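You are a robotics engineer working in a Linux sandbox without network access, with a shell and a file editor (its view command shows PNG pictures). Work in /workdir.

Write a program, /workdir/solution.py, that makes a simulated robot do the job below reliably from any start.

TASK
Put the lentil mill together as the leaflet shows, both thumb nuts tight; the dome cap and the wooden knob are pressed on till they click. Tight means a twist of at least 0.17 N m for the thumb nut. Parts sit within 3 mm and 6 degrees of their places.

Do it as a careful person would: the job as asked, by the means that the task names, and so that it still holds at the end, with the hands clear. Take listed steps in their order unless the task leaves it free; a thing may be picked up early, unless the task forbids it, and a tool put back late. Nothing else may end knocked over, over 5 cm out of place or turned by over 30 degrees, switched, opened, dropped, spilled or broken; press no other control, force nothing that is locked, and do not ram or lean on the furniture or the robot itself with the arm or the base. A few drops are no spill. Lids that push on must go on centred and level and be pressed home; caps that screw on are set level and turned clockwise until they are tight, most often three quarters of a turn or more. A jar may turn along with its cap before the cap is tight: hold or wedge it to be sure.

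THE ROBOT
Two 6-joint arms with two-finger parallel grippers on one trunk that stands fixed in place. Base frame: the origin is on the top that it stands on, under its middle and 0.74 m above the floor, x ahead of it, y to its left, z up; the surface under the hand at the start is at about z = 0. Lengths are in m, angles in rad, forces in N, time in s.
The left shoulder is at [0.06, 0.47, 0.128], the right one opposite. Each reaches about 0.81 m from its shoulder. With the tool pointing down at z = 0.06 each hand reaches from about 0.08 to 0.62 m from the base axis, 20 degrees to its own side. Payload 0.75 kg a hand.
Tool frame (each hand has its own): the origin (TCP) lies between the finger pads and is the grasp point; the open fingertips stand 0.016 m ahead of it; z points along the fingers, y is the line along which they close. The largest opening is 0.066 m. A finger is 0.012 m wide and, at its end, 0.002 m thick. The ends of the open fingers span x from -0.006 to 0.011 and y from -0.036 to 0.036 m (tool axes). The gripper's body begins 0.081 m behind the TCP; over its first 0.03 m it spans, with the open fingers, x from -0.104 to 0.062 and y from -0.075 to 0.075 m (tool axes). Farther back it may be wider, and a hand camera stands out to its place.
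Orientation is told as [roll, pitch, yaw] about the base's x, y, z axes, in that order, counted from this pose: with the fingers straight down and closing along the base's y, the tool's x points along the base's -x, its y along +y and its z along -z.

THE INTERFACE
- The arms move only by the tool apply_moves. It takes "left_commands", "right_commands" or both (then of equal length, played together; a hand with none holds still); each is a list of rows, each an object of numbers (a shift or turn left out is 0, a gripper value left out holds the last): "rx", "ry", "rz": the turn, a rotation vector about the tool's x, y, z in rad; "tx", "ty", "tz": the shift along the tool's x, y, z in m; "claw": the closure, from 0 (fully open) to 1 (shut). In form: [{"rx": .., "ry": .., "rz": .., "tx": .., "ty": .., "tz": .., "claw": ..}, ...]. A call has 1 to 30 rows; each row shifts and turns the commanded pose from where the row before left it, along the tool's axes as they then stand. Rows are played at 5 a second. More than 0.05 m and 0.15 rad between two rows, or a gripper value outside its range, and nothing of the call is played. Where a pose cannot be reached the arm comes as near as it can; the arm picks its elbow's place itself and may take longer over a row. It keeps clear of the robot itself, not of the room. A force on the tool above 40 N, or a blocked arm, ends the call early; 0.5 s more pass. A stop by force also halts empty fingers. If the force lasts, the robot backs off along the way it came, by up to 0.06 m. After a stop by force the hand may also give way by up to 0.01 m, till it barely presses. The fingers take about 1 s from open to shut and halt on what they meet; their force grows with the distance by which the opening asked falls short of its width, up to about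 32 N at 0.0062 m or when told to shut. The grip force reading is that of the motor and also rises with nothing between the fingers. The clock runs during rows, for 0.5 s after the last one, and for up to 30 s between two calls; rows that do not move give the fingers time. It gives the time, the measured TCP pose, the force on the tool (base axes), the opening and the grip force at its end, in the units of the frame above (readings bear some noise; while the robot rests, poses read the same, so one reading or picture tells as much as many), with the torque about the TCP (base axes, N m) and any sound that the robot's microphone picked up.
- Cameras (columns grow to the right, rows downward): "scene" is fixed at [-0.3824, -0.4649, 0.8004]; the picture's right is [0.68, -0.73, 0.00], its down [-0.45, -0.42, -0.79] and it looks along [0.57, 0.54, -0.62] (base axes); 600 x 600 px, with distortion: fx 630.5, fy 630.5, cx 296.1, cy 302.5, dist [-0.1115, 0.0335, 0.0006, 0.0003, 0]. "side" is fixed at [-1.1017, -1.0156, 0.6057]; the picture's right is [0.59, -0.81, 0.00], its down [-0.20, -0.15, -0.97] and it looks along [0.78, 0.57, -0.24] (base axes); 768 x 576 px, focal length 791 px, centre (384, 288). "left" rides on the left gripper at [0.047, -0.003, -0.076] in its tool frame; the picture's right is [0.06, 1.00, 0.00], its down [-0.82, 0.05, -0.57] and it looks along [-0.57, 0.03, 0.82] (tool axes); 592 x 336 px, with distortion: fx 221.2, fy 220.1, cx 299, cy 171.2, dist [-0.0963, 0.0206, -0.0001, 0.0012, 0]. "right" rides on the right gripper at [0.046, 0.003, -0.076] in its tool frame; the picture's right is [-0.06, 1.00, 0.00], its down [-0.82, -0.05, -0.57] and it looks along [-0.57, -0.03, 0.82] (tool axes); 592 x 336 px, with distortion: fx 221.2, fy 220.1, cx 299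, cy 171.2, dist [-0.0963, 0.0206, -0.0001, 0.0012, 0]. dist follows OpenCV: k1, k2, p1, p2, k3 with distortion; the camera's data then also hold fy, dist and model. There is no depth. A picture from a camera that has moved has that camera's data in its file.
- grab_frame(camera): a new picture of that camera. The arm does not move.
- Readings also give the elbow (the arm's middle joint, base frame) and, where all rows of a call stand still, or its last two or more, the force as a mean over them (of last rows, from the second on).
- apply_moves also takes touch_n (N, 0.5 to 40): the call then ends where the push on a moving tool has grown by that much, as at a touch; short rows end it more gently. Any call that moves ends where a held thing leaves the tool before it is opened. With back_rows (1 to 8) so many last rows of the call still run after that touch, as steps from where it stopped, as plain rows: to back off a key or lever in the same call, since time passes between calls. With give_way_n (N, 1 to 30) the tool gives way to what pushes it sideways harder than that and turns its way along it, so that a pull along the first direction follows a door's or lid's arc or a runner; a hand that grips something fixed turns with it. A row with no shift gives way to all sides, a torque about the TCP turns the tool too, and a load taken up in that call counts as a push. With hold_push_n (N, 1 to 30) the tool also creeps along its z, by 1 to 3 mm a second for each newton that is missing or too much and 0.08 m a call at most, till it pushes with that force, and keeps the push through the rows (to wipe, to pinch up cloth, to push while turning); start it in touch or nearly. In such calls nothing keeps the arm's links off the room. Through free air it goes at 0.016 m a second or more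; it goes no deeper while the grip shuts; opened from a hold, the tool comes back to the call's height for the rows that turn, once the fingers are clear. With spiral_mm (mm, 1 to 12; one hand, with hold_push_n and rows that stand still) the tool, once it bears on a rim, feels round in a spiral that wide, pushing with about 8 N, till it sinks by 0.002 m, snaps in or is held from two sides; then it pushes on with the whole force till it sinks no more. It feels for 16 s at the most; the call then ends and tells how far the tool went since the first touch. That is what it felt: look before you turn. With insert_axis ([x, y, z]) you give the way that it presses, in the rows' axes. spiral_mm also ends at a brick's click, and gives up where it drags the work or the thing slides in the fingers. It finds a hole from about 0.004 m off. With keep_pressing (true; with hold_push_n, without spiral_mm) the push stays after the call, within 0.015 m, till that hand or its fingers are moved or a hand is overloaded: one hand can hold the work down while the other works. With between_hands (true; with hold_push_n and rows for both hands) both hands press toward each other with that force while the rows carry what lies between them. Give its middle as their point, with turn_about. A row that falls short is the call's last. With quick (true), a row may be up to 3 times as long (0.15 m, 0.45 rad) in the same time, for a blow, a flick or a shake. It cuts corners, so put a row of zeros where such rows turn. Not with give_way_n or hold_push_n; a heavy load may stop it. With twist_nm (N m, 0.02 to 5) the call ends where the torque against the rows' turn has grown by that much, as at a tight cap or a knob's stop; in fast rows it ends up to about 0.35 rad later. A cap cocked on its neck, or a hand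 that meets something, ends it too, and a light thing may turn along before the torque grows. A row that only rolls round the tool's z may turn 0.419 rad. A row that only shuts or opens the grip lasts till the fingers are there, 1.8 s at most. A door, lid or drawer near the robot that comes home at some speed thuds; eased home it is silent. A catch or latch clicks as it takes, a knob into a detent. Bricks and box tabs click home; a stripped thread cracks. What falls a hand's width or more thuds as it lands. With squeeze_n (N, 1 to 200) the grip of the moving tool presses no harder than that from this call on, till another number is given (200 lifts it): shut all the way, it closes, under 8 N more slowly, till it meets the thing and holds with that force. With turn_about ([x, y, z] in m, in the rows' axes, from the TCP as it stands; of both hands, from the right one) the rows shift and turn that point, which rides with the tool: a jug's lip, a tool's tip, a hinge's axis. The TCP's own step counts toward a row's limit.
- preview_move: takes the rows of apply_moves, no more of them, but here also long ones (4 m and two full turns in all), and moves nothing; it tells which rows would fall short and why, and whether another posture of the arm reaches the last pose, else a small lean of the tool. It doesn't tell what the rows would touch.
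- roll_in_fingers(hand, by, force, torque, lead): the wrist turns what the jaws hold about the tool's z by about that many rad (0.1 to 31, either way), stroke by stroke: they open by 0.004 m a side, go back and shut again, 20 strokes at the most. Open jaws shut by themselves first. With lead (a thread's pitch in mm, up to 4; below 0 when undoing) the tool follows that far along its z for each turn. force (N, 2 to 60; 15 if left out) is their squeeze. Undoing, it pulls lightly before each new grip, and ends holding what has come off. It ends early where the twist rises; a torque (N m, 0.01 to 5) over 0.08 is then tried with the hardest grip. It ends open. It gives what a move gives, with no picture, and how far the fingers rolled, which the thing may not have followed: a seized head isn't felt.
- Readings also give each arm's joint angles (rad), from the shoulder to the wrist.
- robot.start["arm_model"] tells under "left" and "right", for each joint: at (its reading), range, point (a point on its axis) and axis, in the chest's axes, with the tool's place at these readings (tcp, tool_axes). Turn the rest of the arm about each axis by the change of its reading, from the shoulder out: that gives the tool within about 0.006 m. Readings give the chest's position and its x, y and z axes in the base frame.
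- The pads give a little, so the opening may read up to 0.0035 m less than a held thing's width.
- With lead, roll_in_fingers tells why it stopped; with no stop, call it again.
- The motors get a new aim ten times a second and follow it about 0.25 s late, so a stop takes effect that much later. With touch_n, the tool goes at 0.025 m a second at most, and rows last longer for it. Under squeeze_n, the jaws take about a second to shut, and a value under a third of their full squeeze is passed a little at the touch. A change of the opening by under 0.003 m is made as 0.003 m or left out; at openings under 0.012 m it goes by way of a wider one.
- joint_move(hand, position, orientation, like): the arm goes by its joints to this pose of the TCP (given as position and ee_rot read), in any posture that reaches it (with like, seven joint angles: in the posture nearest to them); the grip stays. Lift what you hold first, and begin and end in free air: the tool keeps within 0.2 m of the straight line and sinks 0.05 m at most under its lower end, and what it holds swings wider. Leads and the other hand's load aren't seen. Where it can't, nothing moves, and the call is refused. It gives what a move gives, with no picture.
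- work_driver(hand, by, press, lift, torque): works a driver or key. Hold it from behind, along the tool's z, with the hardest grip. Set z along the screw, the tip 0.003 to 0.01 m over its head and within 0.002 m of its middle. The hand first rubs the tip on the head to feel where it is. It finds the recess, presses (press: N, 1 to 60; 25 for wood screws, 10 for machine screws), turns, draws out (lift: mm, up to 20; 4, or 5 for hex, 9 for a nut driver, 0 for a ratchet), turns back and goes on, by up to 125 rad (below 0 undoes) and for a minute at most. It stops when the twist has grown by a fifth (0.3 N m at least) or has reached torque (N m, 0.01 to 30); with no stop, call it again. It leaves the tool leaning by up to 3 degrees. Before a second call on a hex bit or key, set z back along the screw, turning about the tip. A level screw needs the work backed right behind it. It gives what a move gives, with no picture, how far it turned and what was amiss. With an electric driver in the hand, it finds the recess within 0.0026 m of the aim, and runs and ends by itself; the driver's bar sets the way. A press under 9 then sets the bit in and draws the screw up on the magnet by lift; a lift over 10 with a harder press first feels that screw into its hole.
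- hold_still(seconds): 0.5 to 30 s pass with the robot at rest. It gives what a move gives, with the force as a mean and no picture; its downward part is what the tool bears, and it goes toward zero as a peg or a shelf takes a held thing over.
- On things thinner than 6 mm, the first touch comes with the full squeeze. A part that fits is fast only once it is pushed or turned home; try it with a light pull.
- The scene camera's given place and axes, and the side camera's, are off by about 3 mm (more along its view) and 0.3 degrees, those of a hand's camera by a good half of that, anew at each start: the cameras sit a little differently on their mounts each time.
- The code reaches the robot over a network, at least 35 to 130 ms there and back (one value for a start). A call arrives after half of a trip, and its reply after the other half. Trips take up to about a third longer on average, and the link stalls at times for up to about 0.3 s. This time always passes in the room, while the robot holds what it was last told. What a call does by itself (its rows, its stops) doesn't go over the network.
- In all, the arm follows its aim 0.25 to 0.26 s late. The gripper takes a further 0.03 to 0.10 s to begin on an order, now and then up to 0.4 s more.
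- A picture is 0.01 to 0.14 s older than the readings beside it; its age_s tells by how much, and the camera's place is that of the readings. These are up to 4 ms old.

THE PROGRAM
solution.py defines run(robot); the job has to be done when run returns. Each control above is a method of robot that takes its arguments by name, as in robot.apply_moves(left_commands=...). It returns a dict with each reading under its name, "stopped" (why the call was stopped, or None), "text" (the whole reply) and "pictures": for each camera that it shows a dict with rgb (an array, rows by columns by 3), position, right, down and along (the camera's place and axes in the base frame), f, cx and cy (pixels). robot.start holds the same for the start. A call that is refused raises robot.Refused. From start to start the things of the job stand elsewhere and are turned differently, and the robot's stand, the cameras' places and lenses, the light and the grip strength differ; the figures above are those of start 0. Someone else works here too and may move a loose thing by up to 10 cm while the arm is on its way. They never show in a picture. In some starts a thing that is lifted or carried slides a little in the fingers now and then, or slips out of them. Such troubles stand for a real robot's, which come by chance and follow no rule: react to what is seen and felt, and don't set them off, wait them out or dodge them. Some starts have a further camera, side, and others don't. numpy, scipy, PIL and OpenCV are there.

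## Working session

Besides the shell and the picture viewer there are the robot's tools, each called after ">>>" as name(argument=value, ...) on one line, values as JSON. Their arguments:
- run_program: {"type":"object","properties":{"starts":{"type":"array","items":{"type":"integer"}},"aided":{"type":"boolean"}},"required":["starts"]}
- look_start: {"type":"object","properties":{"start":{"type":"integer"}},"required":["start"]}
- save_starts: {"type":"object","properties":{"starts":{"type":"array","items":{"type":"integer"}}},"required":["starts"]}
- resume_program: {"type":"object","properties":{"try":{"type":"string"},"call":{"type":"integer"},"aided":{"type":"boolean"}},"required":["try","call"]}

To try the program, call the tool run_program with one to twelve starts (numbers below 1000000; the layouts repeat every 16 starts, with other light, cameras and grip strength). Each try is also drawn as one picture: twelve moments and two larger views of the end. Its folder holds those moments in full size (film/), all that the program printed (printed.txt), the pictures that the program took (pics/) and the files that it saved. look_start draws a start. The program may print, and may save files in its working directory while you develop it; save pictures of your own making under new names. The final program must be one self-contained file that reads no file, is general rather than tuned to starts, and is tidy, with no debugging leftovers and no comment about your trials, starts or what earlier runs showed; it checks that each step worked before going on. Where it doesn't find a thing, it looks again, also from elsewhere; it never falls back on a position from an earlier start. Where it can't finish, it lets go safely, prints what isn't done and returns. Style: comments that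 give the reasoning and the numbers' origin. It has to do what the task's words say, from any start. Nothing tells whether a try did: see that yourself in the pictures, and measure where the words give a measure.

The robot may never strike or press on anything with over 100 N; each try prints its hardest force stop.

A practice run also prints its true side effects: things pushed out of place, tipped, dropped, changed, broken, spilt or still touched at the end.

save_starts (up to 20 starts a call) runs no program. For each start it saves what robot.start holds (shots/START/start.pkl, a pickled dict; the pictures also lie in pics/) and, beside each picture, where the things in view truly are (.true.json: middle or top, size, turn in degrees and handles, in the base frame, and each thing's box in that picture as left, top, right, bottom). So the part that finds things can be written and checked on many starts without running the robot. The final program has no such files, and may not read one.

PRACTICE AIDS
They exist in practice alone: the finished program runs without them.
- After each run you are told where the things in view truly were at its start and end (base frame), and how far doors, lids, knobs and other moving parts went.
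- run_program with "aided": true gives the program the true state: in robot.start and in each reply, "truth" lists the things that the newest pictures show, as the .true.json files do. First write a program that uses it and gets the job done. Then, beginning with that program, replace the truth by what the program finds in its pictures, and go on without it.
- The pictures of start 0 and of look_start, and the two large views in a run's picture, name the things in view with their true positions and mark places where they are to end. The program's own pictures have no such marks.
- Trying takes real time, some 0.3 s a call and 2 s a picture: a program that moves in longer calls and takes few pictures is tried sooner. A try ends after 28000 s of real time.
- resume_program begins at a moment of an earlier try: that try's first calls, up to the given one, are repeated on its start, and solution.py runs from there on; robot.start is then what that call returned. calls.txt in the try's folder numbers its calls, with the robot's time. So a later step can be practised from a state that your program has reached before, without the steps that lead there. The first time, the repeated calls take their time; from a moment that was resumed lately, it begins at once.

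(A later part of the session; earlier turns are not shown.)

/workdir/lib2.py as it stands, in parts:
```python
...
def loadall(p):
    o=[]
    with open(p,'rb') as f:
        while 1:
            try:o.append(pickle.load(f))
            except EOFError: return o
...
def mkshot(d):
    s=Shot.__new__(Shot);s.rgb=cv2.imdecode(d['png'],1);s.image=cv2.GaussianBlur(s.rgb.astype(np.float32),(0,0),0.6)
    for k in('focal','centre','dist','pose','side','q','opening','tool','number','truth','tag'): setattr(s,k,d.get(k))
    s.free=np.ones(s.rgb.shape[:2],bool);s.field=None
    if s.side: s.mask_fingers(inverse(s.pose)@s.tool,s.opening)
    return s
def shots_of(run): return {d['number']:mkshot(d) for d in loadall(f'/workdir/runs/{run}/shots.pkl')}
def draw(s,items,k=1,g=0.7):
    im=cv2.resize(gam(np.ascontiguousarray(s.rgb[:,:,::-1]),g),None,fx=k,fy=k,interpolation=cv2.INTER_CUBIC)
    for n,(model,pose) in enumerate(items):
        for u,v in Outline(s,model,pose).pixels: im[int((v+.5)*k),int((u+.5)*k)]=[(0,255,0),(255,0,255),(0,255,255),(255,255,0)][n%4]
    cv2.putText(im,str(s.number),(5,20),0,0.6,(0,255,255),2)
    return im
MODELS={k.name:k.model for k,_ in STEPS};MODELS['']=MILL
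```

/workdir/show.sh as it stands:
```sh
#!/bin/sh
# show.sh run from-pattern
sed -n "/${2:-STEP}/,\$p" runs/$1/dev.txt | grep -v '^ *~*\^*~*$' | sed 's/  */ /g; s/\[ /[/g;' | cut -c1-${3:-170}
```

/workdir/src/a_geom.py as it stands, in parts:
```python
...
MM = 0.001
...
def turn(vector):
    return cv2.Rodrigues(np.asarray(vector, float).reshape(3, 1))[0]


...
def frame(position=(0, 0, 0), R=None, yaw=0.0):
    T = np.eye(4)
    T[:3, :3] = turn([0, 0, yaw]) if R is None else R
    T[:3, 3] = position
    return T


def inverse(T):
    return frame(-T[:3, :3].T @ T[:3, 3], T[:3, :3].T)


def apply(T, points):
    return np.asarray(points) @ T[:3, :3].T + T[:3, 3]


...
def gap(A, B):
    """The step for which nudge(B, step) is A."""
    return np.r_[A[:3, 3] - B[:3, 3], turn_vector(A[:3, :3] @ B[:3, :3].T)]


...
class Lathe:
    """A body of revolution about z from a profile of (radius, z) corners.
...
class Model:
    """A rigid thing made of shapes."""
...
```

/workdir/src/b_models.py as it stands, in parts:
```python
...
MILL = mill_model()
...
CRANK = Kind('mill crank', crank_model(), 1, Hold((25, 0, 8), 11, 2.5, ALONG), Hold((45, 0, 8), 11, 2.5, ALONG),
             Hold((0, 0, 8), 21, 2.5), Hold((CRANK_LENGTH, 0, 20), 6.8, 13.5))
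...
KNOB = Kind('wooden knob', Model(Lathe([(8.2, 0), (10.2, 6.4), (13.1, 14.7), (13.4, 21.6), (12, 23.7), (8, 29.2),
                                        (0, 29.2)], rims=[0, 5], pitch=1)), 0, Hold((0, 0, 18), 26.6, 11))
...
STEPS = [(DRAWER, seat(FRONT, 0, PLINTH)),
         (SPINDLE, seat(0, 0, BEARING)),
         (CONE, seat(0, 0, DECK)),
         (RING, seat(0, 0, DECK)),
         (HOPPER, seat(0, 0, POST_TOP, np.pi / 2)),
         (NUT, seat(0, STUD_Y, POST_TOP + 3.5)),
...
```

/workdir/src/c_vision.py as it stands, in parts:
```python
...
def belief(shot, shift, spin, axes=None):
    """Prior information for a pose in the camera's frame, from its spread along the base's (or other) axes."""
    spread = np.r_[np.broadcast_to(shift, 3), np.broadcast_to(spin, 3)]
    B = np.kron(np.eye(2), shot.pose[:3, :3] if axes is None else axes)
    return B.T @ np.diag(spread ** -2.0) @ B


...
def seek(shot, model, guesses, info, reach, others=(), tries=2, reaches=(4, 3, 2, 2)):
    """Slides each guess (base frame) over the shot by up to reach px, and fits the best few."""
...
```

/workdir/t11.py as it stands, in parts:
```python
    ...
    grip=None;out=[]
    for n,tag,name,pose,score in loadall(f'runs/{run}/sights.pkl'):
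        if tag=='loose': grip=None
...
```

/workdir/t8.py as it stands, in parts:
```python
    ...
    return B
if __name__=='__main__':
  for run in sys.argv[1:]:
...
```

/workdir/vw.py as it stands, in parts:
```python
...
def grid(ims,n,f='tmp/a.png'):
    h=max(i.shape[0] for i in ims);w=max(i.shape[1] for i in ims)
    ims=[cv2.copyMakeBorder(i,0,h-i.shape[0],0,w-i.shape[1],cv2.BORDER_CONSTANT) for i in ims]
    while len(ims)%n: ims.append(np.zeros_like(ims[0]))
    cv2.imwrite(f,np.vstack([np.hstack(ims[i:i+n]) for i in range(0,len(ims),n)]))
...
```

```bash
cd /workdir; grep -E "^(STEP|ROUND|TROUBLE)|DROPPED|SLID|found|shift" runs/021_start19/dev.txt | cut -c1-220; echo; ./show.sh 021_start19 "STEP wooden knob" | head -50
```

```text
STEP flour drawer missing 1 81.6
found 23 hopper(412,327)0.85/0.4 crank(191,43)0.69/0.5 ring(334,-258)0.63/0.8 drawer(207,259)0.59/0.9 spindle(291,-88)0.59/1.4 cone(233,15)0.86/1.0 collar(474,-197)0.81/1.8 nut(464,133)0.78/0.6 nut(452,206)0.74/0.7 knob(
ROUND flour drawer loose 2 153.6
  shift cone burr right 0 2.087 [240. -20.]
ROUND flour drawer loose 3 183.9
  shift mill crank left 0 1.101 [171.2 180. ]
ROUND flour drawer loose 4 213.8
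  shift flour drawer left 0 0.736 [183.8 108. ]
ROUND flour drawer loose 5 236.3
ROUND flour drawer held 6 246.4
ROUND flour drawer perched 7 290.1
STEP spindle loose 1 332.1
ROUND spindle held 2 345.0
STEP cone burr loose 1 365.4
ROUND cone burr held 2 379.7
STEP ring burr loose 1 409.6
  shift ring burr right 0 0.005 [200.  20.]
ROUND ring burr loose 2 439.7
ROUND ring burr held 3 462.0
STEP hopper loose 1 489.6
ROUND hopper held 2 503.0
   SLID 0.322
STEP thumb nut loose 1 530.9
ROUND thumb nut held 2 544.3
STEP thumb nut loose 1 738.1
ROUND thumb nut held 2 750.7
STEP spacer collar loose 1 975.7
  shift spacer collar right 0 0.067 [220.  40.]
ROUND spacer collar loose 2 1008.5
ROUND spacer collar held 3 1029.2
STEP mill crank loose 1 1056.9
ROUND mill crank held 2 1071.3
   SLID 0.317
STEP dome cap loose 1 1116.4
  shift dome cap right 0 0.051 [220.  40.]
ROUND dome cap loose 2 1146.8
ROUND dome cap held 3 1166.0
STEP wooden knob loose 1 1187.3
  shift wooden knob right 0 0.6 [220.  40.]
ROUND wooden knob loose 2 1219.4
ROUND wooden knob held 3 1237.1
ROUND wooden knob perched 4 1251.3

STEP wooden knob loose 1 1187.3
 shift wooden knob right 0 0.6 [220. 40.]
 #106 loose 0.72 143 [242.8 -155.4 -0.6] 0 T[239, -155, 15] -104 0
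 arrive [0.1 2. 1.2] [4.4 -3.3 -0.1]
 arrive [0.6 0. 1.9] [-0.6 2. -3.3]
 arrive [0.9 0.1 -0.6] [-1.7 0.4 -0.1]
 opening 24.8 26.6 29.7
 #107 held 0.66 106 [243.2 -155.5 0.5] 0 [-0.1 -1. -1.1 -0.7 -0.6 -1.5] T[239, -155, 15] -103 0
 #108 held 0.62 101 [219.2 36.4 28.5] 0 [0.1 0. -0.1 0.4 -2.7 0.2] T[217, 37, 42] -103 0
 set down [1. 2.4 -0.5 5.1 -2.8 0.5]
 CHECK wooden knob loose 676
ROUND wooden knob loose 2 1219.4
 plan wooden knob 0.6 [array([-11.5, -75. ]), array([-11.5, -59.6])]
 #109 loose 0.73 169 [219. 36.1 0.2] 0 T[216, 37, 15] -103 0
 arrive [-0. -0.2 1.2] [-1.4 -5.5 -7.4]
 opening 24.8 26.6 29.8
 #110 held 0.76 120 [219.9 35.9 0.1] -1 [-0.4 0.2 0.2 -0.2 -2.1 20.6] T[217, 37, 15] -103 0
 CHECK wooden knob held 685
ROUND wooden knob held 3 1237.1
 #111 held 0.76 121 [343.2 8.4 171. ] 15 [-0.2 -0. 0.2 -0.1 -4. 1.6] T[340, 8, 186] -87 1
 #111 aim 0.67 76 [-0.1 -0.2 -0. 0.2 0. 0.1] 
 #111 crank 0.77 149 [-0.2 0.4 -0.2 19.8 0. -2.2] 
 #112 held 0.81 121 [347.2 7. 157.7] 15 [-0. 0. -0. -0.1 -2.4 1.2] T[344, 7, 172] -86 1
 #112 aim 0.66 73 [-0.1 -0.2 0.1 0.1 -0.2 -0. ] 
 #112 crank 0.78 129 [-0.1 0.2 -0.1 22.2 -0.1 -2.8] 
 over [-0.2 0.7 15.1 2. 4. -4.4]
 dipped [-0. -1. 8. 7.8 9.3 -4.2] [-3. 3.8 2.1] 
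 knob on [-0.1 -0.2 0.1 7.5 6.7 2.4] [9.2 -14.5 2.6] 
 CHECK wooden knob perched 695
ROUND wooden knob perched 4 1251.3
 #113 mill 0.46 205 [0.5 0.2 0.8 5.2 -11.1 2.8] 
 #113 loose 0.62 105 [347.4 6.6 141.8] 15 [0. 0.4 -0.7 9.1 2.5 0. ] T[344, 6, 157] -86 3
 #114 mill 0.44 161 [-2.9 -1.1 0.2 -7.3 26.9 5.8] 
 #114 loose 0.65 85 [348.4 7.5 142.4] 15 [1. 0.9 0.6 13.7 10.6 0.1] T[344, 6, 157] -86 3
 arrive [-1. 0.5 4.3] [3.5 -4.9 2.2]
 arrive [1.7 -1.6 1.6] [-1.6 4.1 -5.4]
 arrive [-0.9 -0.4 -0.4] [1.9 -3.7 1.4]
 pinched 39.4 [-0.8 -0. -0. ] snap
 #115 mill 0.51 147 [-1.1 0.1 -0. 1.7 8.2 5.5] 
 #115 loose 0.67 83 [348.1 7.4 141. ] 15 [-0.3 -0.2 -1.4 13.2 4. 0. ] T[344, 6, 156] -87 3
```

```bash
cd /workdir && ./show.sh 021_start16 "STEP wooden knob" | head -48; echo ======; ./show.sh 021_start24 "STEP wooden knob" | head -42
```

```text
STEP wooden knob loose 1 1057.6
 shift wooden knob right 0 0.0 [220. 40.]
 #104 loose 0.67 145 [354.9 -96.6 -0.3] 0 T[357, -94, 15] -97 0
 #105 loose 0.68 144 [355.1 -96.6 -0.2] 0 T[357, -94, 15] -97 0
 arrive [0.1 0.9 1.1] [2.9 -3.4 2.2]
 opening 24.5 26.6 33.2
 #106 held 0.68 129 [355.9 -97.5 0.8] 0 [0.4 -1.3 -0.9 -0.7 -1.3 -0.8] T[358, -94, 15] -96 0
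 #107 held 0.48 117 [221.8 39.9 32.1] 30 [-0.1 -0.1 0.5 1.2 -1.3 0.3] T[223, 42, 46] -66 1
 set down [-0.4 1.9 -0.3 6. -1.4 -0.7]
 CHECK wooden knob loose 619
ROUND wooden knob loose 2 1086.4
 plan wooden knob 0.0 [array([0., -75.]), array([0., -60.])]
 #108 loose 0.67 144 [219.1 37.3 -0.9] 30 T[221, 39, 15] -66 0
 #109 loose 0.61 144 [218.9 37.1 -1. ] 30 T[221, 39, 15] -66 0
 arrive [-0.3 -1.1 0.8] [-3.7 -0.5 -1.2]
 opening 25.2 26.6 33.0
 #110 held 0.76 102 [219.7 36.9 -1.1] 30 [-0.4 -0.3 0.1 -0.1 -0.3 -0.3] T[221, 40, 15] -66 0
 CHECK wooden knob held 630
ROUND wooden knob held 3 1105.9
 #111 held 0.73 108 [341.9 53.8 171.2] 45 [-0. 0. 0.1 0.5 1.2 0.1] T[344, 57, 187] -52 0
 #111 aim 0.68 86 [-0.4 0.1 -0.2 0.1 -0.4 -0.2] 
 #111 crank 0.53 149 [0.4 -0.5 0.2 -3.8 0.4 -2.2] 
 #112 held 0.75 108 [343.5 52.6 159.3] 45 [-0. -0. 0. 0.5 1.2 0.1] T[346, 56, 174] -52 0
 #112 aim 0.64 79 [-0.2 -0.1 -0.3 0.4 -0.2 -0. ] 
 #112 crank 0.54 134 [0.4 -0.3 0.2 -8.1 0.6 -3.9] 
 over [0. 0.3 15. 4. -0.1 -6.6]
 dipped [-1. 0.5 7.2 16.8 11. 2.5] [-4.6 6.1 -1.4] 
 knob on [-0.4 -0.1 5.4 -0.8 -3. -4.2] [7. -11.8 6.2] 
 CHECK wooden knob perched 640
ROUND wooden knob perched 4 1119.9
 #113 mill 0.4 256 [0.6 -1.3 1.1 3.8 7.7 -5. ] 
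 #113 loose 0.2 105 [337. 52.7 141.7] 45 [-6.4 0.4 -2.6 -2.6 -1. -0. ] T[244, 178, 15] 103 127
TROUBLE the knob is not on the crank ['advance:2275', 'pinch_knob:2101', 'aim_from:2092']
ROUND wooden knob missing 5 1143.0
 search 0 ['wooden knob'] []
 tour left [320. 0.] 12.254 23.586
 search 1 ['wooden knob'] []
 tour left [440. 120.] 5.128 17.819
 search 2 ['wooden knob'] []
 tour left [260. 0.] 4.97 12.636
 search 3 ['wooden knob'] []
 tour left [200. 60.] 1.704 10.785
 search 4 [] [('wooden knob', np.float64(0.37), np.float64(0.42))]
 search 5 ['wooden knob'] []
 tour right [380. -60.] 1.096 9.158
 search 6 ['wooden knob'] []
 tour right [200. -180.] 0.741 8.344
 search 7 ['wooden knob'] []
======
STEP wooden knob loose 1 1011.5
 plan wooden knob 0.0 [array([0. , -75.1]), array([0. , -44.5])]
 #102 loose 0.56 145 [220.5 60.1 2.1] 0 T[222, 59, 15] -169 0
 arrive [-0.1 -0.4 0.9] [2.3 0.6 -1.1]
 opening 24.8 26.6 33.3
 #103 held 0.7 103 [220.9 60. 2. ] 0 [-0.1 -1. 0.1 -1.1 -1.2 1.9] T[223, 59, 15] -169 0
 CHECK wooden knob held 642
ROUND wooden knob held 2 1022.0
 #104 held 0.67 102 [343.7 108.6 163.5] 30 [-0. -0. 0. 0.5 0.5 -0. ] T[344, 104, 178] -139 0
 #104 aim 0.56 88 [0.7 -0.1 0.1 -0.1 0.8 0.3] 
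 #104 crank 0.27 171 [-0.1 -0.6 -0. 9.5 -0.8 46.3] 
 #105 held 0.68 102 [344.4 110.2 157.2] 30 [0. -0. 0. 0.5 1. -0.1] T[345, 105, 172] -139 0
 #105 aim 0.52 85 [0.5 -0.2 0.3 -0.1 0.5 0.2] 
 #105 crank 0.22 162 [0.3 0.2 0.1 -14.5 -0.5 24.4] 
 settle 0 [-0.6 -1.1 1.7]
 settle 1 [0.3 0. 1.4]
 over [-0.5 0.1 14.8 -1.7 0.5 0.3]
 dipped [0.2 -0.3 11. 1.9 1. 1.5] [0.6 -1.4 3.1] 
 knob on [0.3 -1.5 7. -7. -2.7 -1.8] [5.4 -6.5 1.9] 
 CHECK wooden knob perched 654
ROUND wooden knob perched 3 1039.8
 #106 mill 0.36 242 [-2.7 4.2 -0.1 30. -7. 21.2] 
 #106 loose 0.17 103 [335.4 111.3 139.6] 31 [-7.7 0.9 -4.5 -3.8 -0.5 0. ] T[152, 394, 13] 76 90
TROUBLE the knob is not on the crank ['advance:2275', 'pinch_knob:2101', 'aim_from:2092']
ROUND wooden knob missing 4 1062.2
 search 0 ['wooden knob'] []
 tour left [380. 60.] 12.541 24.218
 search 1 ['wooden knob'] []
 tour left [260. 120.] 5.957 17.41
 search 2 ['wooden knob'] []
 tour left [440. 180.] 3.655 13.611
 search 3 ['wooden knob'] []
 tour left [320. 60.] 2.348 11.179
 search 4 ['wooden knob'] []
 tour left [200. 240.] 1.097 9.978
 search 5 ['wooden knob'] []
 tour left [320. 0.] 0.967 8.855
 search 6 ['wooden knob'] []
 tour left [440. 240.] 1.033 7.712
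 search 7 ['wooden knob'] []
 tour left [320. 480.] 0.798 6.856
 search 8 ['wooden knob'] []
```

```bash
cd /workdir && export OPENBLAS_NUM_THREADS=1 && cat vw.py && cat > v1.py <<'E'
from lib2 import *
def show(run,nums,k=1,crop=None,g=0.7,models=True):
    D={d['number']:d for d in loadall(f'runs/{run}/shots.pkl') if d['number'] in nums};SG=loadall(f'runs/{run}/sights.pkl');ims=[]
    for n in nums:
        s=mkshot(D[n]);items=[(MODELS[nm] if tag not in('mill','aim') else MILL,p) for num,tag,nm,p,sc in SG if num==n and p is not None and tag not in('mill','aim')] if models else []
        im=draw(s,items,k,g)
        if crop: x0,y0,x1,y1=crop;im=np.ascontiguousarray(im[y0*k:y1*k,x0*k:x1*k]);cv2.putText(im,f'{run[-2:]}#{n}',(5,20),0,0.6,(0,255,255),2)
        ims.append(im)
    return ims
if __name__=='__main__':
    # v1.py k crop cols run:n,n run:n
    k=int(sys.argv[1]);crop=None if sys.argv[2]=='-' else tuple(map(int,sys.argv[2].split(',')));ims=[]
    for a in sys.argv[4:]:
        run,nums=a.split(':')[:2];ims+=show(run,[int(x) for x in nums.split(',')],k,crop,models=len(a.split(':'))<3)
    grid(ims,int(sys.argv[3]))
E
python3 v1.py 3 200,100,420,300 2 021_start16:112 021_start24:105 021_start19:112 021_start24:104
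```

```text
import cv2,numpy as np,pickle
def gam(im,g=0.55): return (((im.astype(np.float32)/255)**g)*255).clip(0,255).astype(np.uint8)
def grid(ims,n,f='tmp/a.png'):
    h=max(i.shape[0] for i in ims);w=max(i.shape[1] for i in ims)
    ims=[cv2.copyMakeBorder(i,0,h-i.shape[0],0,w-i.shape[1],cv2.BORDER_CONSTANT) for i in ims]
    while len(ims)%n: ims.append(np.zeros_like(ims[0]))
    cv2.imwrite(f,np.vstack([np.hstack(ims[i:i+n]) for i in range(0,len(ims),n)]))
def bgr(p): return np.ascontiguousarray(p['rgb'][:,:,::-1])
```

View /workdir/tmp/a.png

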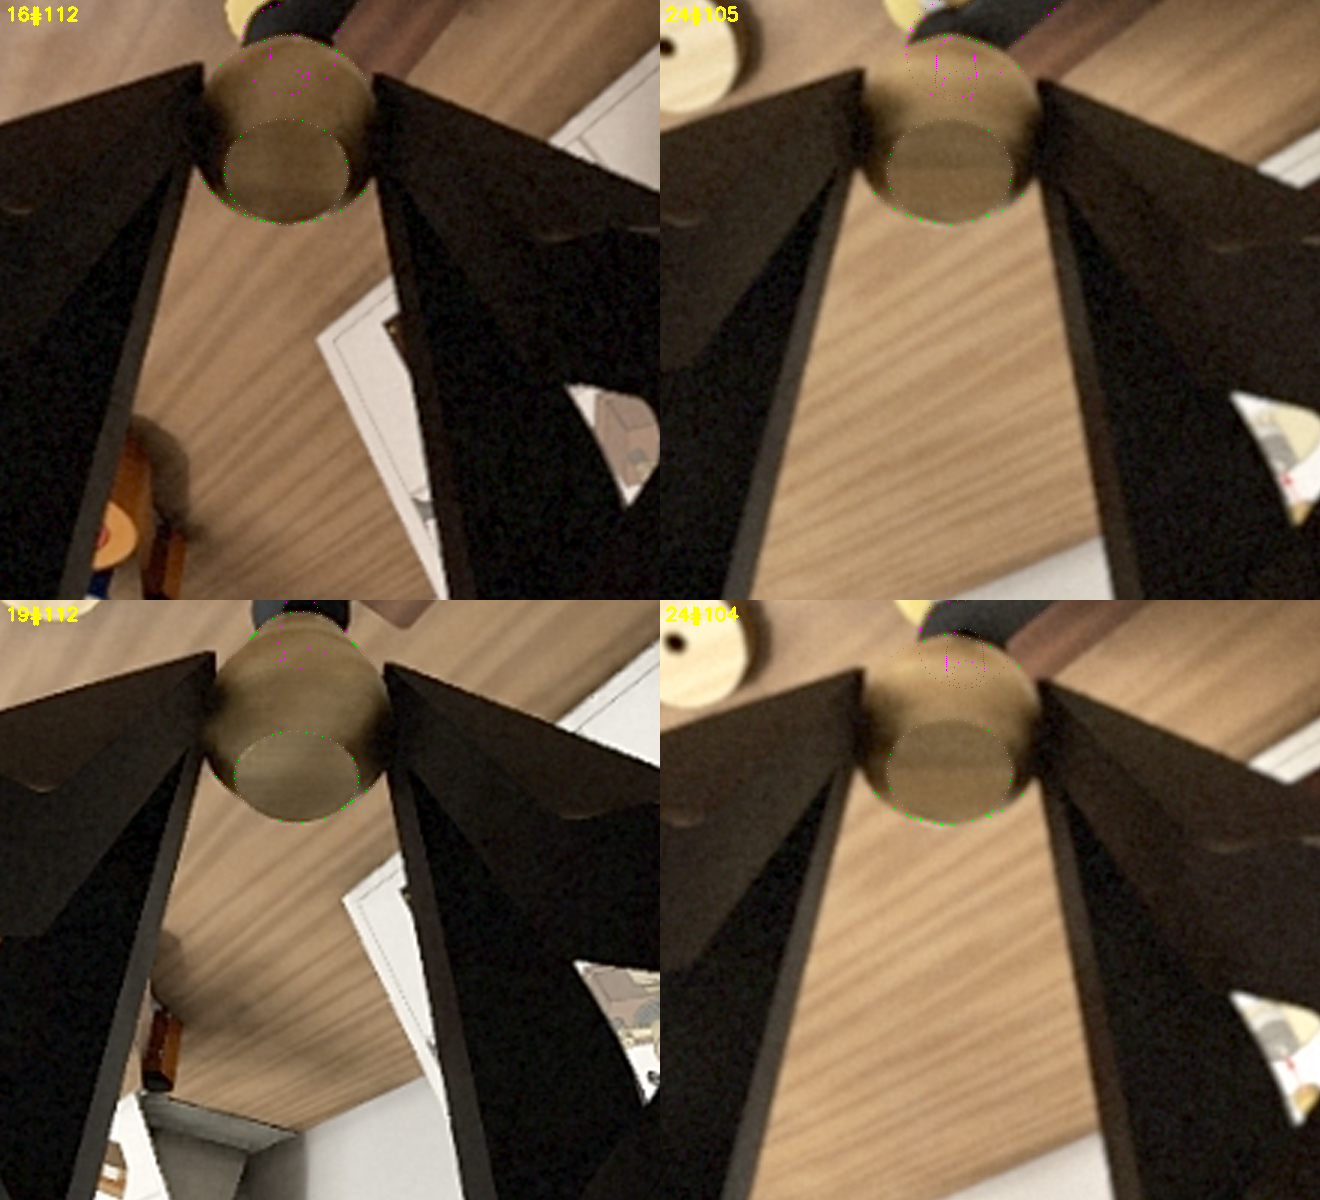

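```bash
cd /workdir && export OPENBLAS_NUM_THREADS=1 && python3 v1.py 3 190,0,420,170 2 021_start16:112 021_start24:105 021_start19:112 021_start24:104; grep -E "^(STEP|ROUND|TROUBLE)|DROPPED|SLID|shift" runs/021_start24/dev.txt | head -50| cut -c1-160 | grep -A12 "STEP thumb nut" | head -30; grep -h " after " runs/021_start*/dev.txt | sed 's/  */ /g' | cut -c1-90
```

```text
STEP thumb nut loose 1 422.7
ROUND thumb nut held 2 435.7
STEP thumb nut loose 1 634.0
ROUND thumb nut held 2 650.0
TROUBLE stopped in row 6 (left hand): the held thing left the tool; the commanded pose is now the measured one ['advance:2268', 'lower:1855', 'travel:1258', 'sw
ROUND thumb nut held 3 653.1
   DROPPED thumb nut [411.4 158.4 136.1]
ROUND thumb nut loose 4 659.0
ROUND thumb nut held 5 670.6
STEP spacer collar loose 1 852.2
  shift spacer collar right 0 0.001 [220.  20.]
TROUBLE the spacer collar is not where it was ['advance:2273', 'fetch:2195', 'shift:2163', 'take:1742']
ROUND spacer collar missing 2 861.7
ROUND spacer collar loose 3 869.4
  shift spacer collar right 0 0.214 [220.  20.]
 #46 after 0.64 355 [ 0.1 0.1 -0.1 1.9 0.9 -18.8] 
 #55 after 0.62 126 [-0.1 0.3 4.2 -6.3 -8. -2.3] 
 #62 after 0.68 265 [ 0.4 -0.1 0.6 -5.2 9.5 -976.8] 
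 #68 after 0.83 502 [ 0.1 -0.7 0.4 0.4 -5.5 -0.3] 
 #73 after 0.71 143 [-0. -0.4 1.9 3.2 -2.5 -0. ] 
 #78 after 0.8 142 [-0.4 -0.1 1.5 8.9 -3.8 -0. ] 
 #88 after 0.68 126 [ 0.3 -0.1 0.4 -3.7 -4.4 0. ] 
 #95 after 0.48 243 [ 0.1 -0.1 -1.8 14. -0. 0.8] 
 #103 after 0.86 105 [ 0.3 -1.4 1.7 0.8 -0.6 -0. ] 
 #49 after 0.71 357 [ 0.2 -0.3 -0.1 1. -1.4 -10.9] 
 #55 after 0.69 125 [ 0. 0.5 3.5 -7.5 -3.2 4. ] 
 #64 after 0.64 268 [ 0.2 0.4 0.7 12.8 15.3 -849.1] 
 #70 after 0.83 486 [-0.2 0.1 0.3 0.3 -1.7 0.6] 
 #76 after 0.76 143 [-0.3 -0.2 1.8 4.1 -1.8 0. ] 
 #81 after 0.85 141 [-0. -0.3 1.5 8.1 0.5 -0. ] 
 #90 after 0.73 130 [ 0.1 -0.2 0.3 -4.6 -0.4 -0.1] 
 #97 after 0.48 116 [ -0.6 -0.9 0.6 -9.2 20.2 -3091.9] 
 #105 after 0.92 105 [-0.3 -0.3 0.8 -4.9 -5. 0. ] 
 #42 after 0.49 362 [ 1.1 0.3 2. -11.1 -4.6 -1. ] 
 #48 after 0.69 126 [-0.2 -0. 6. -5.1 -6.2 3.6] 
 #55 after 0.57 217 [ 0.7 0.6 -0.3 0.3 5.9 -1245.3] 
 #61 after 0.73 471 [ 0.8 -0.7 0.4 -0.5 6.7 -0.7] 
 #67 after 0.57 143 [-0. -0.4 2.7 1. -0.1 0. ] 
 #75 after 0.4 142 [ 1.3 -1.8 -1.4 10.9 6.3 -0.4] 
 #88 after 0.71 130 [ 0.5 0.2 2.4 -0.6 -0.8 -0. ] 
 #95 after 0.45 206 [ 0.8 -0.5 -2.3 6. 6.3 18.3] 
 #101 after 0.77 108 [ 1.2 -0.6 2.2 -4.2 4.8 0. ] 
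```

View /workdir/tmp/a.png

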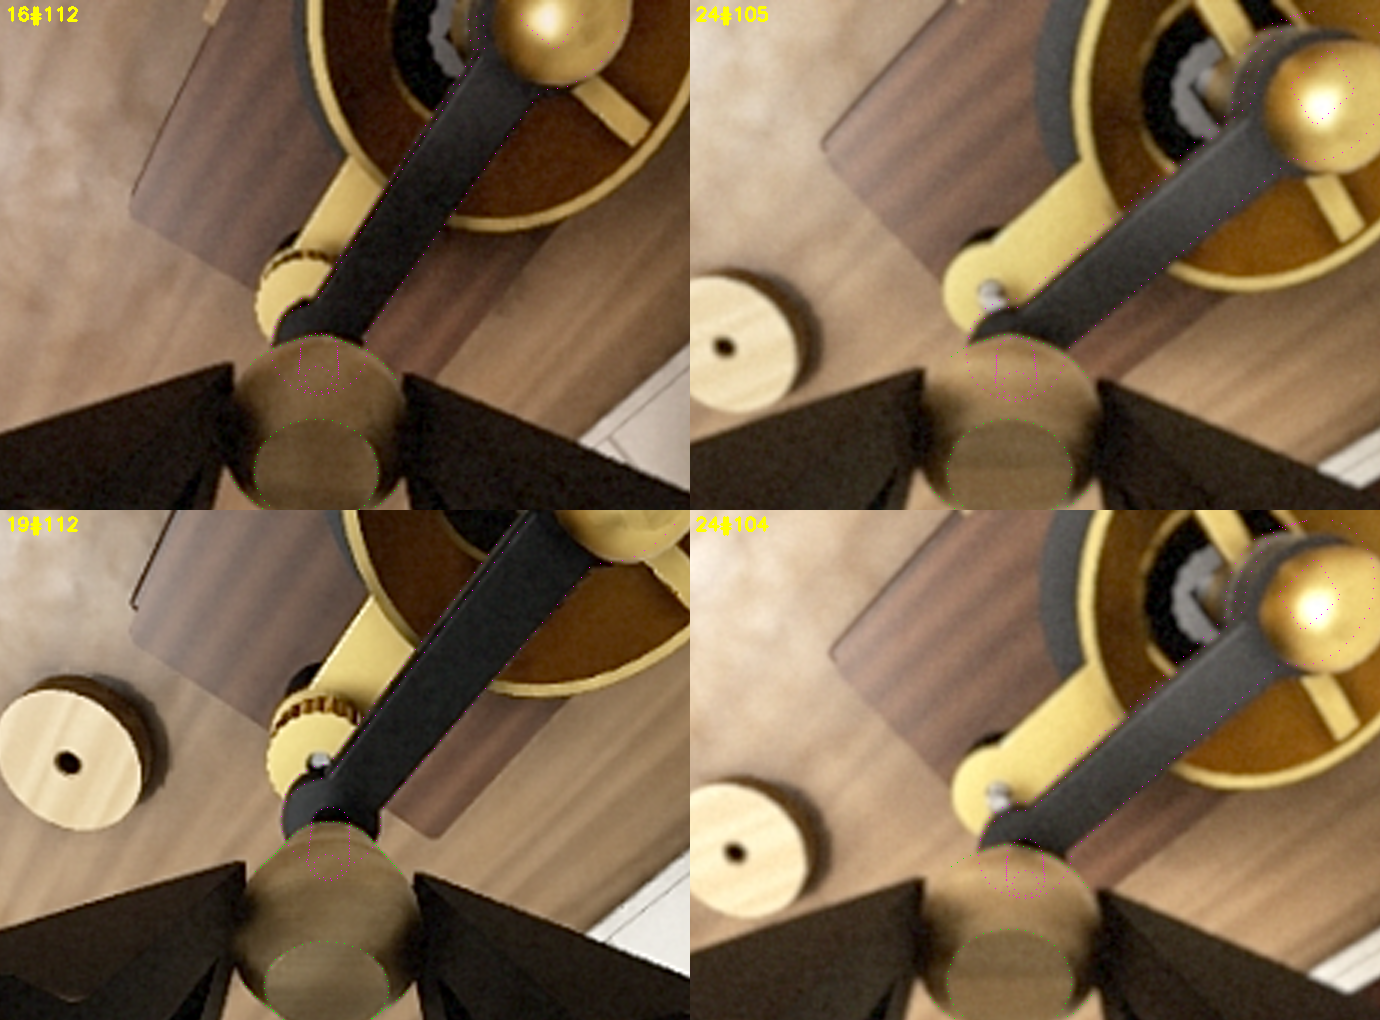

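```bash
cd /workdir && head -32 runs/021_start24/dev.txt | sed 's/  */ /g' | cut -c1-200; ./show.sh 021_start24 "DROPPED" 200 | head -64
```

```text
room mill (0.6430127504938886, 989, array([349.7, 166.3, 0. ]))
room leaflet (0.7290526936199947, 240, array([530.9, 241.1, -0.8]))
 #2 mill 0.54 901 [-10.2 -16.1 -9. -33.2 57.1 -17.2] 
 #3 mill 0.59 767 [-0.6 -0.4 -0.3 -1.7 1.9 2.2] 
 #4 mill 0.52 937 [-0. 0.7 0.2 -1. -0.7 -2.2] 
 #5 mill 0.53 886 [ 0.5 0.1 0.2 2.1 -1.2 -0.5] 
 #6 mill 0.55 803 [-0.6 0.1 0.8 -1.6 -1.2 0.5] 
 #7 mill 0.66 681 [ -3.9 -7.6 2.9 -9.3 -34.8 -90.8] 
 #8 mill 0.68 736 [ 2.7 -0.7 0. -9.2 -8.9 -1.3] 
 #9 mill 0.68 860 [-1.7 -3.3 4.3 -4.7 -1.8 -1.5] 
 #10 mill 0.61 908 [-0.9 0.3 -0.5 -3.5 9. -3.7] 
 #11 mill 0.64 718 [-0.1 -1.2 0.1 -8.1 3.4 -0.9] 
 #12 mill 0.65 685 [ -0.7 -1.3 0.1 -14.6 7.5 0.2] 
 #13 mill 0.65 739 [-0.7 -0.4 0.6 -2.1 10.5 -2.9] 
 #14 mill 0.66 710 [-0. 0.4 -0.4 1. -1.2 1. ] 
 #15 mill 0.65 673 [-0.5 -0.1 0.3 0.7 6. -2.6] 
 #16 mill 0.67 650 [-0.5 -0. 0.2 1.6 3.9 -0.9] 
leaflet 11 [-10.2 -11.8 -9.1 -8.2 -8.3 -10.1 -11.3 -7.6 -8.8 -9.2 -8.3]
rig [-1.8 -0.4 0.8 1.8 1.3 3.9] [ 1.9 0.4 0.1 -2.2 -3.4 0.2] [342. 174.5 -0.1] [521.8 249.9]
 CHECK flour drawer missing 50
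STEP flour drawer missing 1 74.1
 search 15 ['flour drawer', 'hopper', 'spacer collar'] [('mill crank', np.float64(0.55), np.float64(0.23)), ('spindle', np.float64(0.48), np.float64(0.4)), ('dome cap', np.float64(0.34), np.float64(0.
 tour left [380. 480.] 0.793 6.935
 search 16 ['flour drawer', 'hopper', 'spacer collar'] [('mill crank', np.float64(0.55), np.float64(0.23)), ('spindle', np.float64(0.48), np.float64(0.4)), ('dome cap', np.float64(0.34), np.float64(0.
 tour left [200. 420.] 0.645 6.25
 search 17 ['flour drawer', 'spacer collar'] [('mill crank', np.float64(0.55), np.float64(0.23)), ('spindle', np.float64(0.48), np.float64(0.4)), ('dome cap', np.float64(0.34), np.float64(0.24))]
 tour right [ 200. -120.] 0.575 5.383
 search 18 ['flour drawer'] [('spindle', np.float64(0.48), np.float64(0.4)), ('spacer collar', np.float64(0.74), np.float64(0.09)), ('dome cap', np.float64(0.34), np.float64(0.24))]
 tour right [ 440. -120.] 0.585 4.753
 search 19 ['flour drawer'] [('dome cap', np.float64(0.34), np.float64(0.24))]
 tour right [ 140. -180.] 0.378 4.337
 search 20 ['flour drawer'] [('dome cap', np.float64(0.34), np.float64(0.24))]
 DROPPED thumb nut [411.4 158.4 136.1]
 search 0 ['thumb nut'] []
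 tour left [440. 180.] 20.306 20.324
 search 1 [] []
found 1 crank(176,-10)0.70/0.4 nut(452,155)0.70/0.4 collar(416,-131)0.70/0.4 cap(208,-116)0.70/0.4 knob(219,60)0.70/0.4
 CHECK thumb nut loose 385
ROUND thumb nut loose 4 659.0
 plan thumb nut 0.0 [array([0., -15.]), array([0. , -59.5])]
 tight route -0.394
 #71 loose 0.65 142 [452.9 154.5 -2.7] 0 T[457, 148, 8] 105 180
 arrive [1.3 -2. -0.4] [2. 3.3 -2. ]
 arrive [0.5 -0.9 0.5] [-5. -5. -0.6]
 opening 22.0 23.7 32.8
 #72 held 0.55 87 [453.5 154. -4.2] 0 [-0.7 -1. 1.5 -0.7 0.9 -0.9] T[457, 148, 8] 105 180
 CHECK thumb nut held 394
ROUND thumb nut held 5 670.6
 tight route -0.701
 #73 held 0.46 90 [345.7 103. 110.8] -44 [-0.3 -0.2 0.5 -0. -0.3 -0. ] T[347, 98, 121] 61 179
 #73 aim 0.53 68 [0.6 -0.2 0.4 -0.2 0.7 0.6] 
 #74 held 0.42 89 [343.9 104.1 100.5] -45 [-0. 0.1 0.2 0.2 0.9 0.1] T[346, 99, 111] 61 179
 #74 aim 0.52 62 [0.5 -0.4 0.4 0. 0.6 0.7] 
 settle 0 [1.5 -2.7 2.1]
 settle 1 [0. 0.2 0.5]
 over [0.1 -0.4 13.8 -1.6 -3.6 0. ]
 dipped [1. -1.2 8.9 1.2 -2.3 0.2] [-4.1 5.3 1.3] 
 rolled 0.438 0.11 [2.5 -4.5 7.9] 22.0 
 regrip 0.11 [-1.1 1.1 1.6] [-10.4 -6.9 -2. ]
 !! stopped in row 2 (left hand): the held thing left the tool; the commanded pose is now the measured one
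 rolled 0.549 0.01 [-2.1 3.1 -1. ] 0.0 stopped in row 2 (left hand): the held thing left the tool; the commanded pose is now the measured one
 regrip 0.08 [0.1 -0.4 -0.2] [-12.9 -8.2 -4.8]
 tighten 0.095 0.00 0.01 -0.01 0.01 -0.01 0.01 0.01 0.01 -0.02 0.01 0.04 0.01 0.01 0.01 0.05 0.01 -0.04 0.01 0.01 
 rolled 1.374 0.08 [1. -1.3 1.2] 0.0 
 settle 0 [0.4 -0.9 1.9]
 regrip 0.08 [1. -1.6 1.8] [-5. -1.9 -2.8]
 !! stopped in row 3 (left hand): the held thing left the tool; the commanded pose is now the measured one
 rolled 1.505 0.04 [-2.3 3.1 0.8] 0.0 stopped in row 3 (left hand): the held thing left the tool; the commanded pose is now the measured one
 settle 0 [0.4 -1.6 1.7]
 settle 1 [-0.6 0.4 0.1]
 regrip 0.14 [-1.3 0.3 -0.4] [0.8 2.2 1.3]
 tighten 0.095 0.00 0.02 -0.01 -0.01 0.01 0.02 0.05 0.04 0.01 0.01 0.04 0.05 0.04 0.02 -0.01 0.04 0.04 0.05 0.04 
 rolled 2.33 0.12 [-0.1 0. 2.3] 0.0 
 settle 0 [-0.2 -1. 2. ]
 regrip 0.09 [-0.3 -0.3 -1.3] [4. 4.9 -3.3]
 rolled 3.268 0.09 [0.7 -1.8 3.5] 0.0 
 regrip 0.08 [-0.9 -0.9 0.9] [-0.1 4. -6.9]
 !! stopped in row 3 (left hand): the torque grew by the amount asked; the commanded pose is now the measured one
 rolled 3.406 -0.22 [2. -2.4 0.9] 5.3 stopped in row 3 (left hand): the torque grew by the amount asked; the commanded pose is now the measured one
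 settle 0 [0.9 -0.2 1.5]
 regrip 0.1 [0.2 0.8 -0.8] [3.2 2.2 -2.2]
 !! stopped in row 1 (left hand): the held thing left the tool; the commanded pose is now the measured one
 tighten 0.09 0.00 0.06 0.05 0.13 0.03 0.10 -0.10 stopped in row 1 (left hand): the held thing left the tool; the commanded pose is now the measured one
 rolled 3.406 -0.01 [-2.1 3. -0.7] 0.0 stopped in row 1 (left hand): the held thing left the tool; the commanded pose is now the measured one
 settle 0 [-0.2 -2.2 3. ]
 settle 1 [-0.2 1.6 -0.9]
 settle 2 [-0.3 0.7 -0.2]
 regrip 0.1 [-0.3 0.4 0.7] [5.5 -1.6 5.7]
 tighten 0.095 0.00 0.14 0.14 0.17 0.11 0.14 0.19 0.19 0.20 0.28 0.23 0.15 0.19 0.19 0.14 0.19 0.14 0.15 0.12 
 #75 after 0.4 142 [1.3 -1.8 -1.4 10.9 6.3 -0.4] 
 CHECK spacer collar loose 529
STEP spacer collar loose 1 852.2
 shift spacer collar right 0 0.001 [220. 20.]
 #76 loose 0.1 145 [419.4 -115.1 0.1] 0 T[470, -171, 5] -116 0
TROUBLE the spacer collar is not where it was ['advance:2273', 'fetch:2195', 'shift:2163', 'take:1742']
ROUND spacer collar missing 2 861.7
```

```bash
cd /workdir && export OPENBLAS_NUM_THREADS=1 && cat > q1.py <<'E'
from lib2 import *
for run,nums in(('021_start16',(111,112)),('021_start19',(111,112)),('021_start24',(104,105))):
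    D={d['number']:d for d in loadall(f'runs/{run}/shots.pkl') if d['number'] in nums};SG=loadall(f'runs/{run}/sights.pkl')
    for n in nums:
        d=D[n];T={t['name']:t for t in d['truth']}
        if n==112 and '16' in run: print(T['wooden knob']);print(T['mill crank']);print(list(T))
        S={tag:d['pose']@p for num,tag,nm,p,sc in SG if num==n}
        c=T['mill crank'];k=T['wooden knob']
        print(run,n,'seen knob-pin',(S['held'][:3,3]-apply(S['crank'],(0.064,0,0.0115)))*1e3,'true',np.array(k['centre'])*1e3,np.array(c['centre'])*1e3,c['yaw'],c['tilt'],'crank-mill',(S['crank'][:3,3]-S['aim'][:3,3])*1e3, np.array(T['dome cap']['centre'])*1e3)
E
python3 q1.py; grep -h -B2 -A1 "knob on" runs/020_*/dev.txt runs/019_*/dev.txt| sed 's/  */ /g' | cut -c1-100 | grep -v CHECK
```

```text
021_start16 111 seen knob-pin [-1.524  1.635 27.179] true [344.  57. 187.] [346.  87. 143.] -90.0 3 crank-mill [  0.378  -0.538 132.529] [346. 118. 152.]
{'name': 'wooden knob', 'centre': [0.346, 0.056, 0.174], 'size': [0.027, 0.026, 0.029], 'yaw': -52.0, 'tilt': 0, 'foot_top_z': [0.16, 0.189]}
{'name': 'mill crank', 'centre': [0.346, 0.087, 0.143], 'size': [0.083, 0.021, 0.025], 'yaw': -90.0, 'tilt': 3, 'foot_top_z': [0.128, 0.158]}
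['flour drawer', 'spindle', 'cone burr', 'ring burr', 'hopper', 'spacer collar', 'mill crank', 'thumb nut', 'dome cap', 'wooden knob', 'spindle block', 'wheat box', 'mung bean box', 'mill leaflet', 'cress seed box']
021_start16 112 seen knob-pin [ 0.001  0.279 15.16 ] true [346.  56. 174.] [346.  87. 143.] -90.0 3 crank-mill [  0.363  -0.353 132.467] [346. 118. 152.]
021_start19 111 seen knob-pin [-4.171  1.89  28.651] true [340.   8. 186.] [345.  38. 143.] -90.0 3 crank-mill [ -0.208   0.337 132.113] [345.  70. 151.]
021_start19 112 seen knob-pin [-0.196  0.687 15.32 ] true [344.   7. 172.] [345.  38. 143.] -90.0 3 crank-mill [ -0.127   0.218 132.19 ] [345.  70. 151.]
021_start24 104 seen knob-pin [-2.615 -1.277 20.243] true [344. 104. 178.] [347. 137. 143.] -89.0 4 crank-mill [  0.017  -0.563 132.257] [346. 168. 152.]
021_start24 105 seen knob-pin [-0.62  -0.592 12.147] true [345. 105. 172.] [347. 137. 143.] -89.0 4 crank-mill [  0.343   0.23  132.395] [346. 168. 152.]
 over [-0.4 0.6 16.4 0.5 -0.6 -0.8]
 dipped [ 0.3 -1.4 8.5 4.3 2.8 -0.7] [-4. 5.7 -0.8] 
 knob on [ 0.4 -0.8 2.2 1.6 1. 2.7] [ 8.4 -11.8 3. ] snap sp[345,69,98]-91/1 cr[345,37,143]-91/3 ca[
--
 over [-0.5 0.5 14.7 1.6 -1. 1.9]
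 dipped [ 0. -0.6 8.6 5. 3.1 2.5] [-1. 0. 1.] 
 knob on [-0.6 -0.4 3.7 -5.3 -1.1 -6.6] [ 4.3 -7.9 1.3] snap sp[345,70,98]-91/1 cr[345,38,143]-91/3 
--
 over [ 0.7 -0.8 18. -9.6 -5.2 -1.1]
 dipped [ 0.6 -0.7 6.4 9.7 7.2 -1.3] [-5.3 6.5 -1.5] 
 knob on [ 1. -0.7 2.5 -1.8 -2.8 -0.1] [ 7.3 -12.7 2. ] snap sp[345,69,98]-90/0 cr[346,38,143]-90/3 
--
 over [-1.1 0.5 15.3 2.9 3.6 -0.2]
 dipped [-0.9 -2. 7. 5. 12.3 -1.3] [-5.7 6.9 -1.4] 
 knob on [ 1.5 -1.9 2.4 -6.1 -3.5 3.8] [ 6.8 -8.7 0.4] snap sp[345,69,98]-88/1 cr[347,37,143]-87/3 c
--
 over [-0. -0. 13.8 5.3 3.6 2.1]
 dipped [-2. -0.3 5.6 14.2 15. -0.1] [-6.7 8.8 -2.3] 
 knob on [-0.4 0.1 -0.9 4.9 1. -3.1] [ 3.5 -6.3 -0.5] snap sp[345,70,98]-91/0 cr[345,38,143]-90/3 ca
--
 knob on [ 0.9 -0.3 11.2 -13.3 -10.3 3.4] [ 8.7 -14. 3.5] sp[345,70,98]-89/1 cr[346,37,143]-89/3 ca[
 #2 mill 0.6 218 [ 0.2 -0.5 -0.6 1.1 0.1 -1.4] 
```

```bash
cd /workdir && export OPENBLAS_NUM_THREADS=1 && cat > q2.py <<'E'
from lib2 import *
SAG=frame(R=turn((0,0.05,0)))
capm=Lathe([(8.5, 0), (8.5, 8.6), (8, 10.4), (6.8, 12.8), (3.8, 14.5), (0, 15)],rims=[0], pitch=0.7,place=frame((0,0,11.7*MM)))
CC=Model(*CRANK.model.shapes,capm);ims=[]
for run in sorted(glob.glob('runs/02[01]_start*')):
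    SG=loadall(run+'/sights.pkl');nums=[num for num,tag,nm,p,sc in SG if tag=='crank']
    if not nums: continue
    D={d['number']:d for d in loadall(run+'/shots.pkl') if d['number'] in nums}
    for n in nums:
        d=D[n];s=mkshot(d);T={t['name']:t for t in d['truth']};S={tag:d['pose']@p for num,tag,nm,p,sc in SG if num==n}
        rest=S['aim']@STEPS[8][1]@SAG;back=inverse(s.pose)
        g=[rest@frame(yaw=t) for t in(-.1,-.05,0,.05,.1)]
        z=seek(s,CC,g,belief(s,(0.001,0.001,0.0007),(0.01,0.01,0.1)),3,[(KNOB.model,back@S['held'])],3)
        c=T['mill crank'];k=T['wooden knob'];yw=np.radians(c['yaw']);tp=np.array(c['centre'][:2])*1e3+32.5*np.array([np.cos(yw),np.sin(yw)])
        print(run[-9:],n,'%.2f'%z.score,(apply(S['held'],(0,0,0.0146))-apply(z.place,(0.064,0,0.025)))[:2].round(4)*1e3,'true',(np.array(k['centre'][:2])*1e3-tp).round(1),'off',gap(z.place,rest).round(4)*1e3)
        if '021' in run and n in(112,105): ims.append(draw(s,[(CC,z.pose)],3)[:510,570:1260])
grid(ims,2)
E
python3 q2.py | sed 's/  */ /g'
```

```text
0_start17 114 0.77 [-5.9 2. ] true [-6. 1.5] off [ 0.1 -0.8 0.3 -3.6 -4.9 -5.4]
0_start17 115 0.75 [-2.1 0.8] true [-3. 0.5] off [ 0.1 -0.8 0.3 -5.5 -3.9 -5.4]
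0_start18 105 0.66 [-4.8 2.5] true [-4. 2.5] off [ 0.3 -0.2 0.4 -6.9 4.3 -0.4]
0_start18 106 0.65 [-2.1 0.5] true [-2. 0.5] off [ 0.4 -0.3 0.4 -4.6 2.3 -0.8]
0_start21 102 0.69 [-5.7 0.7] true [-6. 0.5] off [ 0.5 -0.3 0.5 -7. 0.3 0.4]
0_start21 103 0.74 [-0.8 0.2] true [-1. -0.5] off [ 0.7 -0.3 0.5 -6.1 -3. 0. ]
0_start22 109 0.74 [1.3 2.8] true [0.9 2.5] off [ 0.7 -1.2 0.1 5.9 -5.1 37.4]
0_start22 110 0.62 [-0. 3.3] true [-0.1 2.5] off [ 0.6 -1. 0.2 4.3 0.9 37.4]
0_start26 111 0.63 [-4.4 1.3] true [-4.6 0.5] off [ 0. 0.4 0.7 -1.4 -3.1 9.3]
0_start26 112 0.69 [0.1 0.7] true [-0.6 -0.5] off [-0. 0.4 0.7 -2.6 -1. -2.2]
1_start16 111 0.63 [-2. 3.1] true [-2. 2.5] off [ 0.6 -0.9 0.6 -5.2 3.2 0.9]
1_start16 112 0.61 [-0.4 1.8] true [0. 1.5] off [ 0.5 -0.8 0.7 -6.4 0.7 -0.2]
1_start19 111 0.79 [-4.4 2.6] true [-5. 2.5] off [-0.3 0.4 0.4 -9. 3.9 2.1]
1_start19 112 0.79 [-0.3 1.3] true [-1. 1.5] off [-0.3 0.4 0.6 -7.7 3. 1. ]
1_start24 104 0.53 [-2.5 -0.2] true [-3.6 -0.5] off [ 1.9 -0.7 0.8 -3.2 2.3 14.4]
1_start24 105 0.54 [-1.7 1.6] true [-2.6 0.5] off [ 1.8 -0.7 1. 0.4 4.4 16.6]
```

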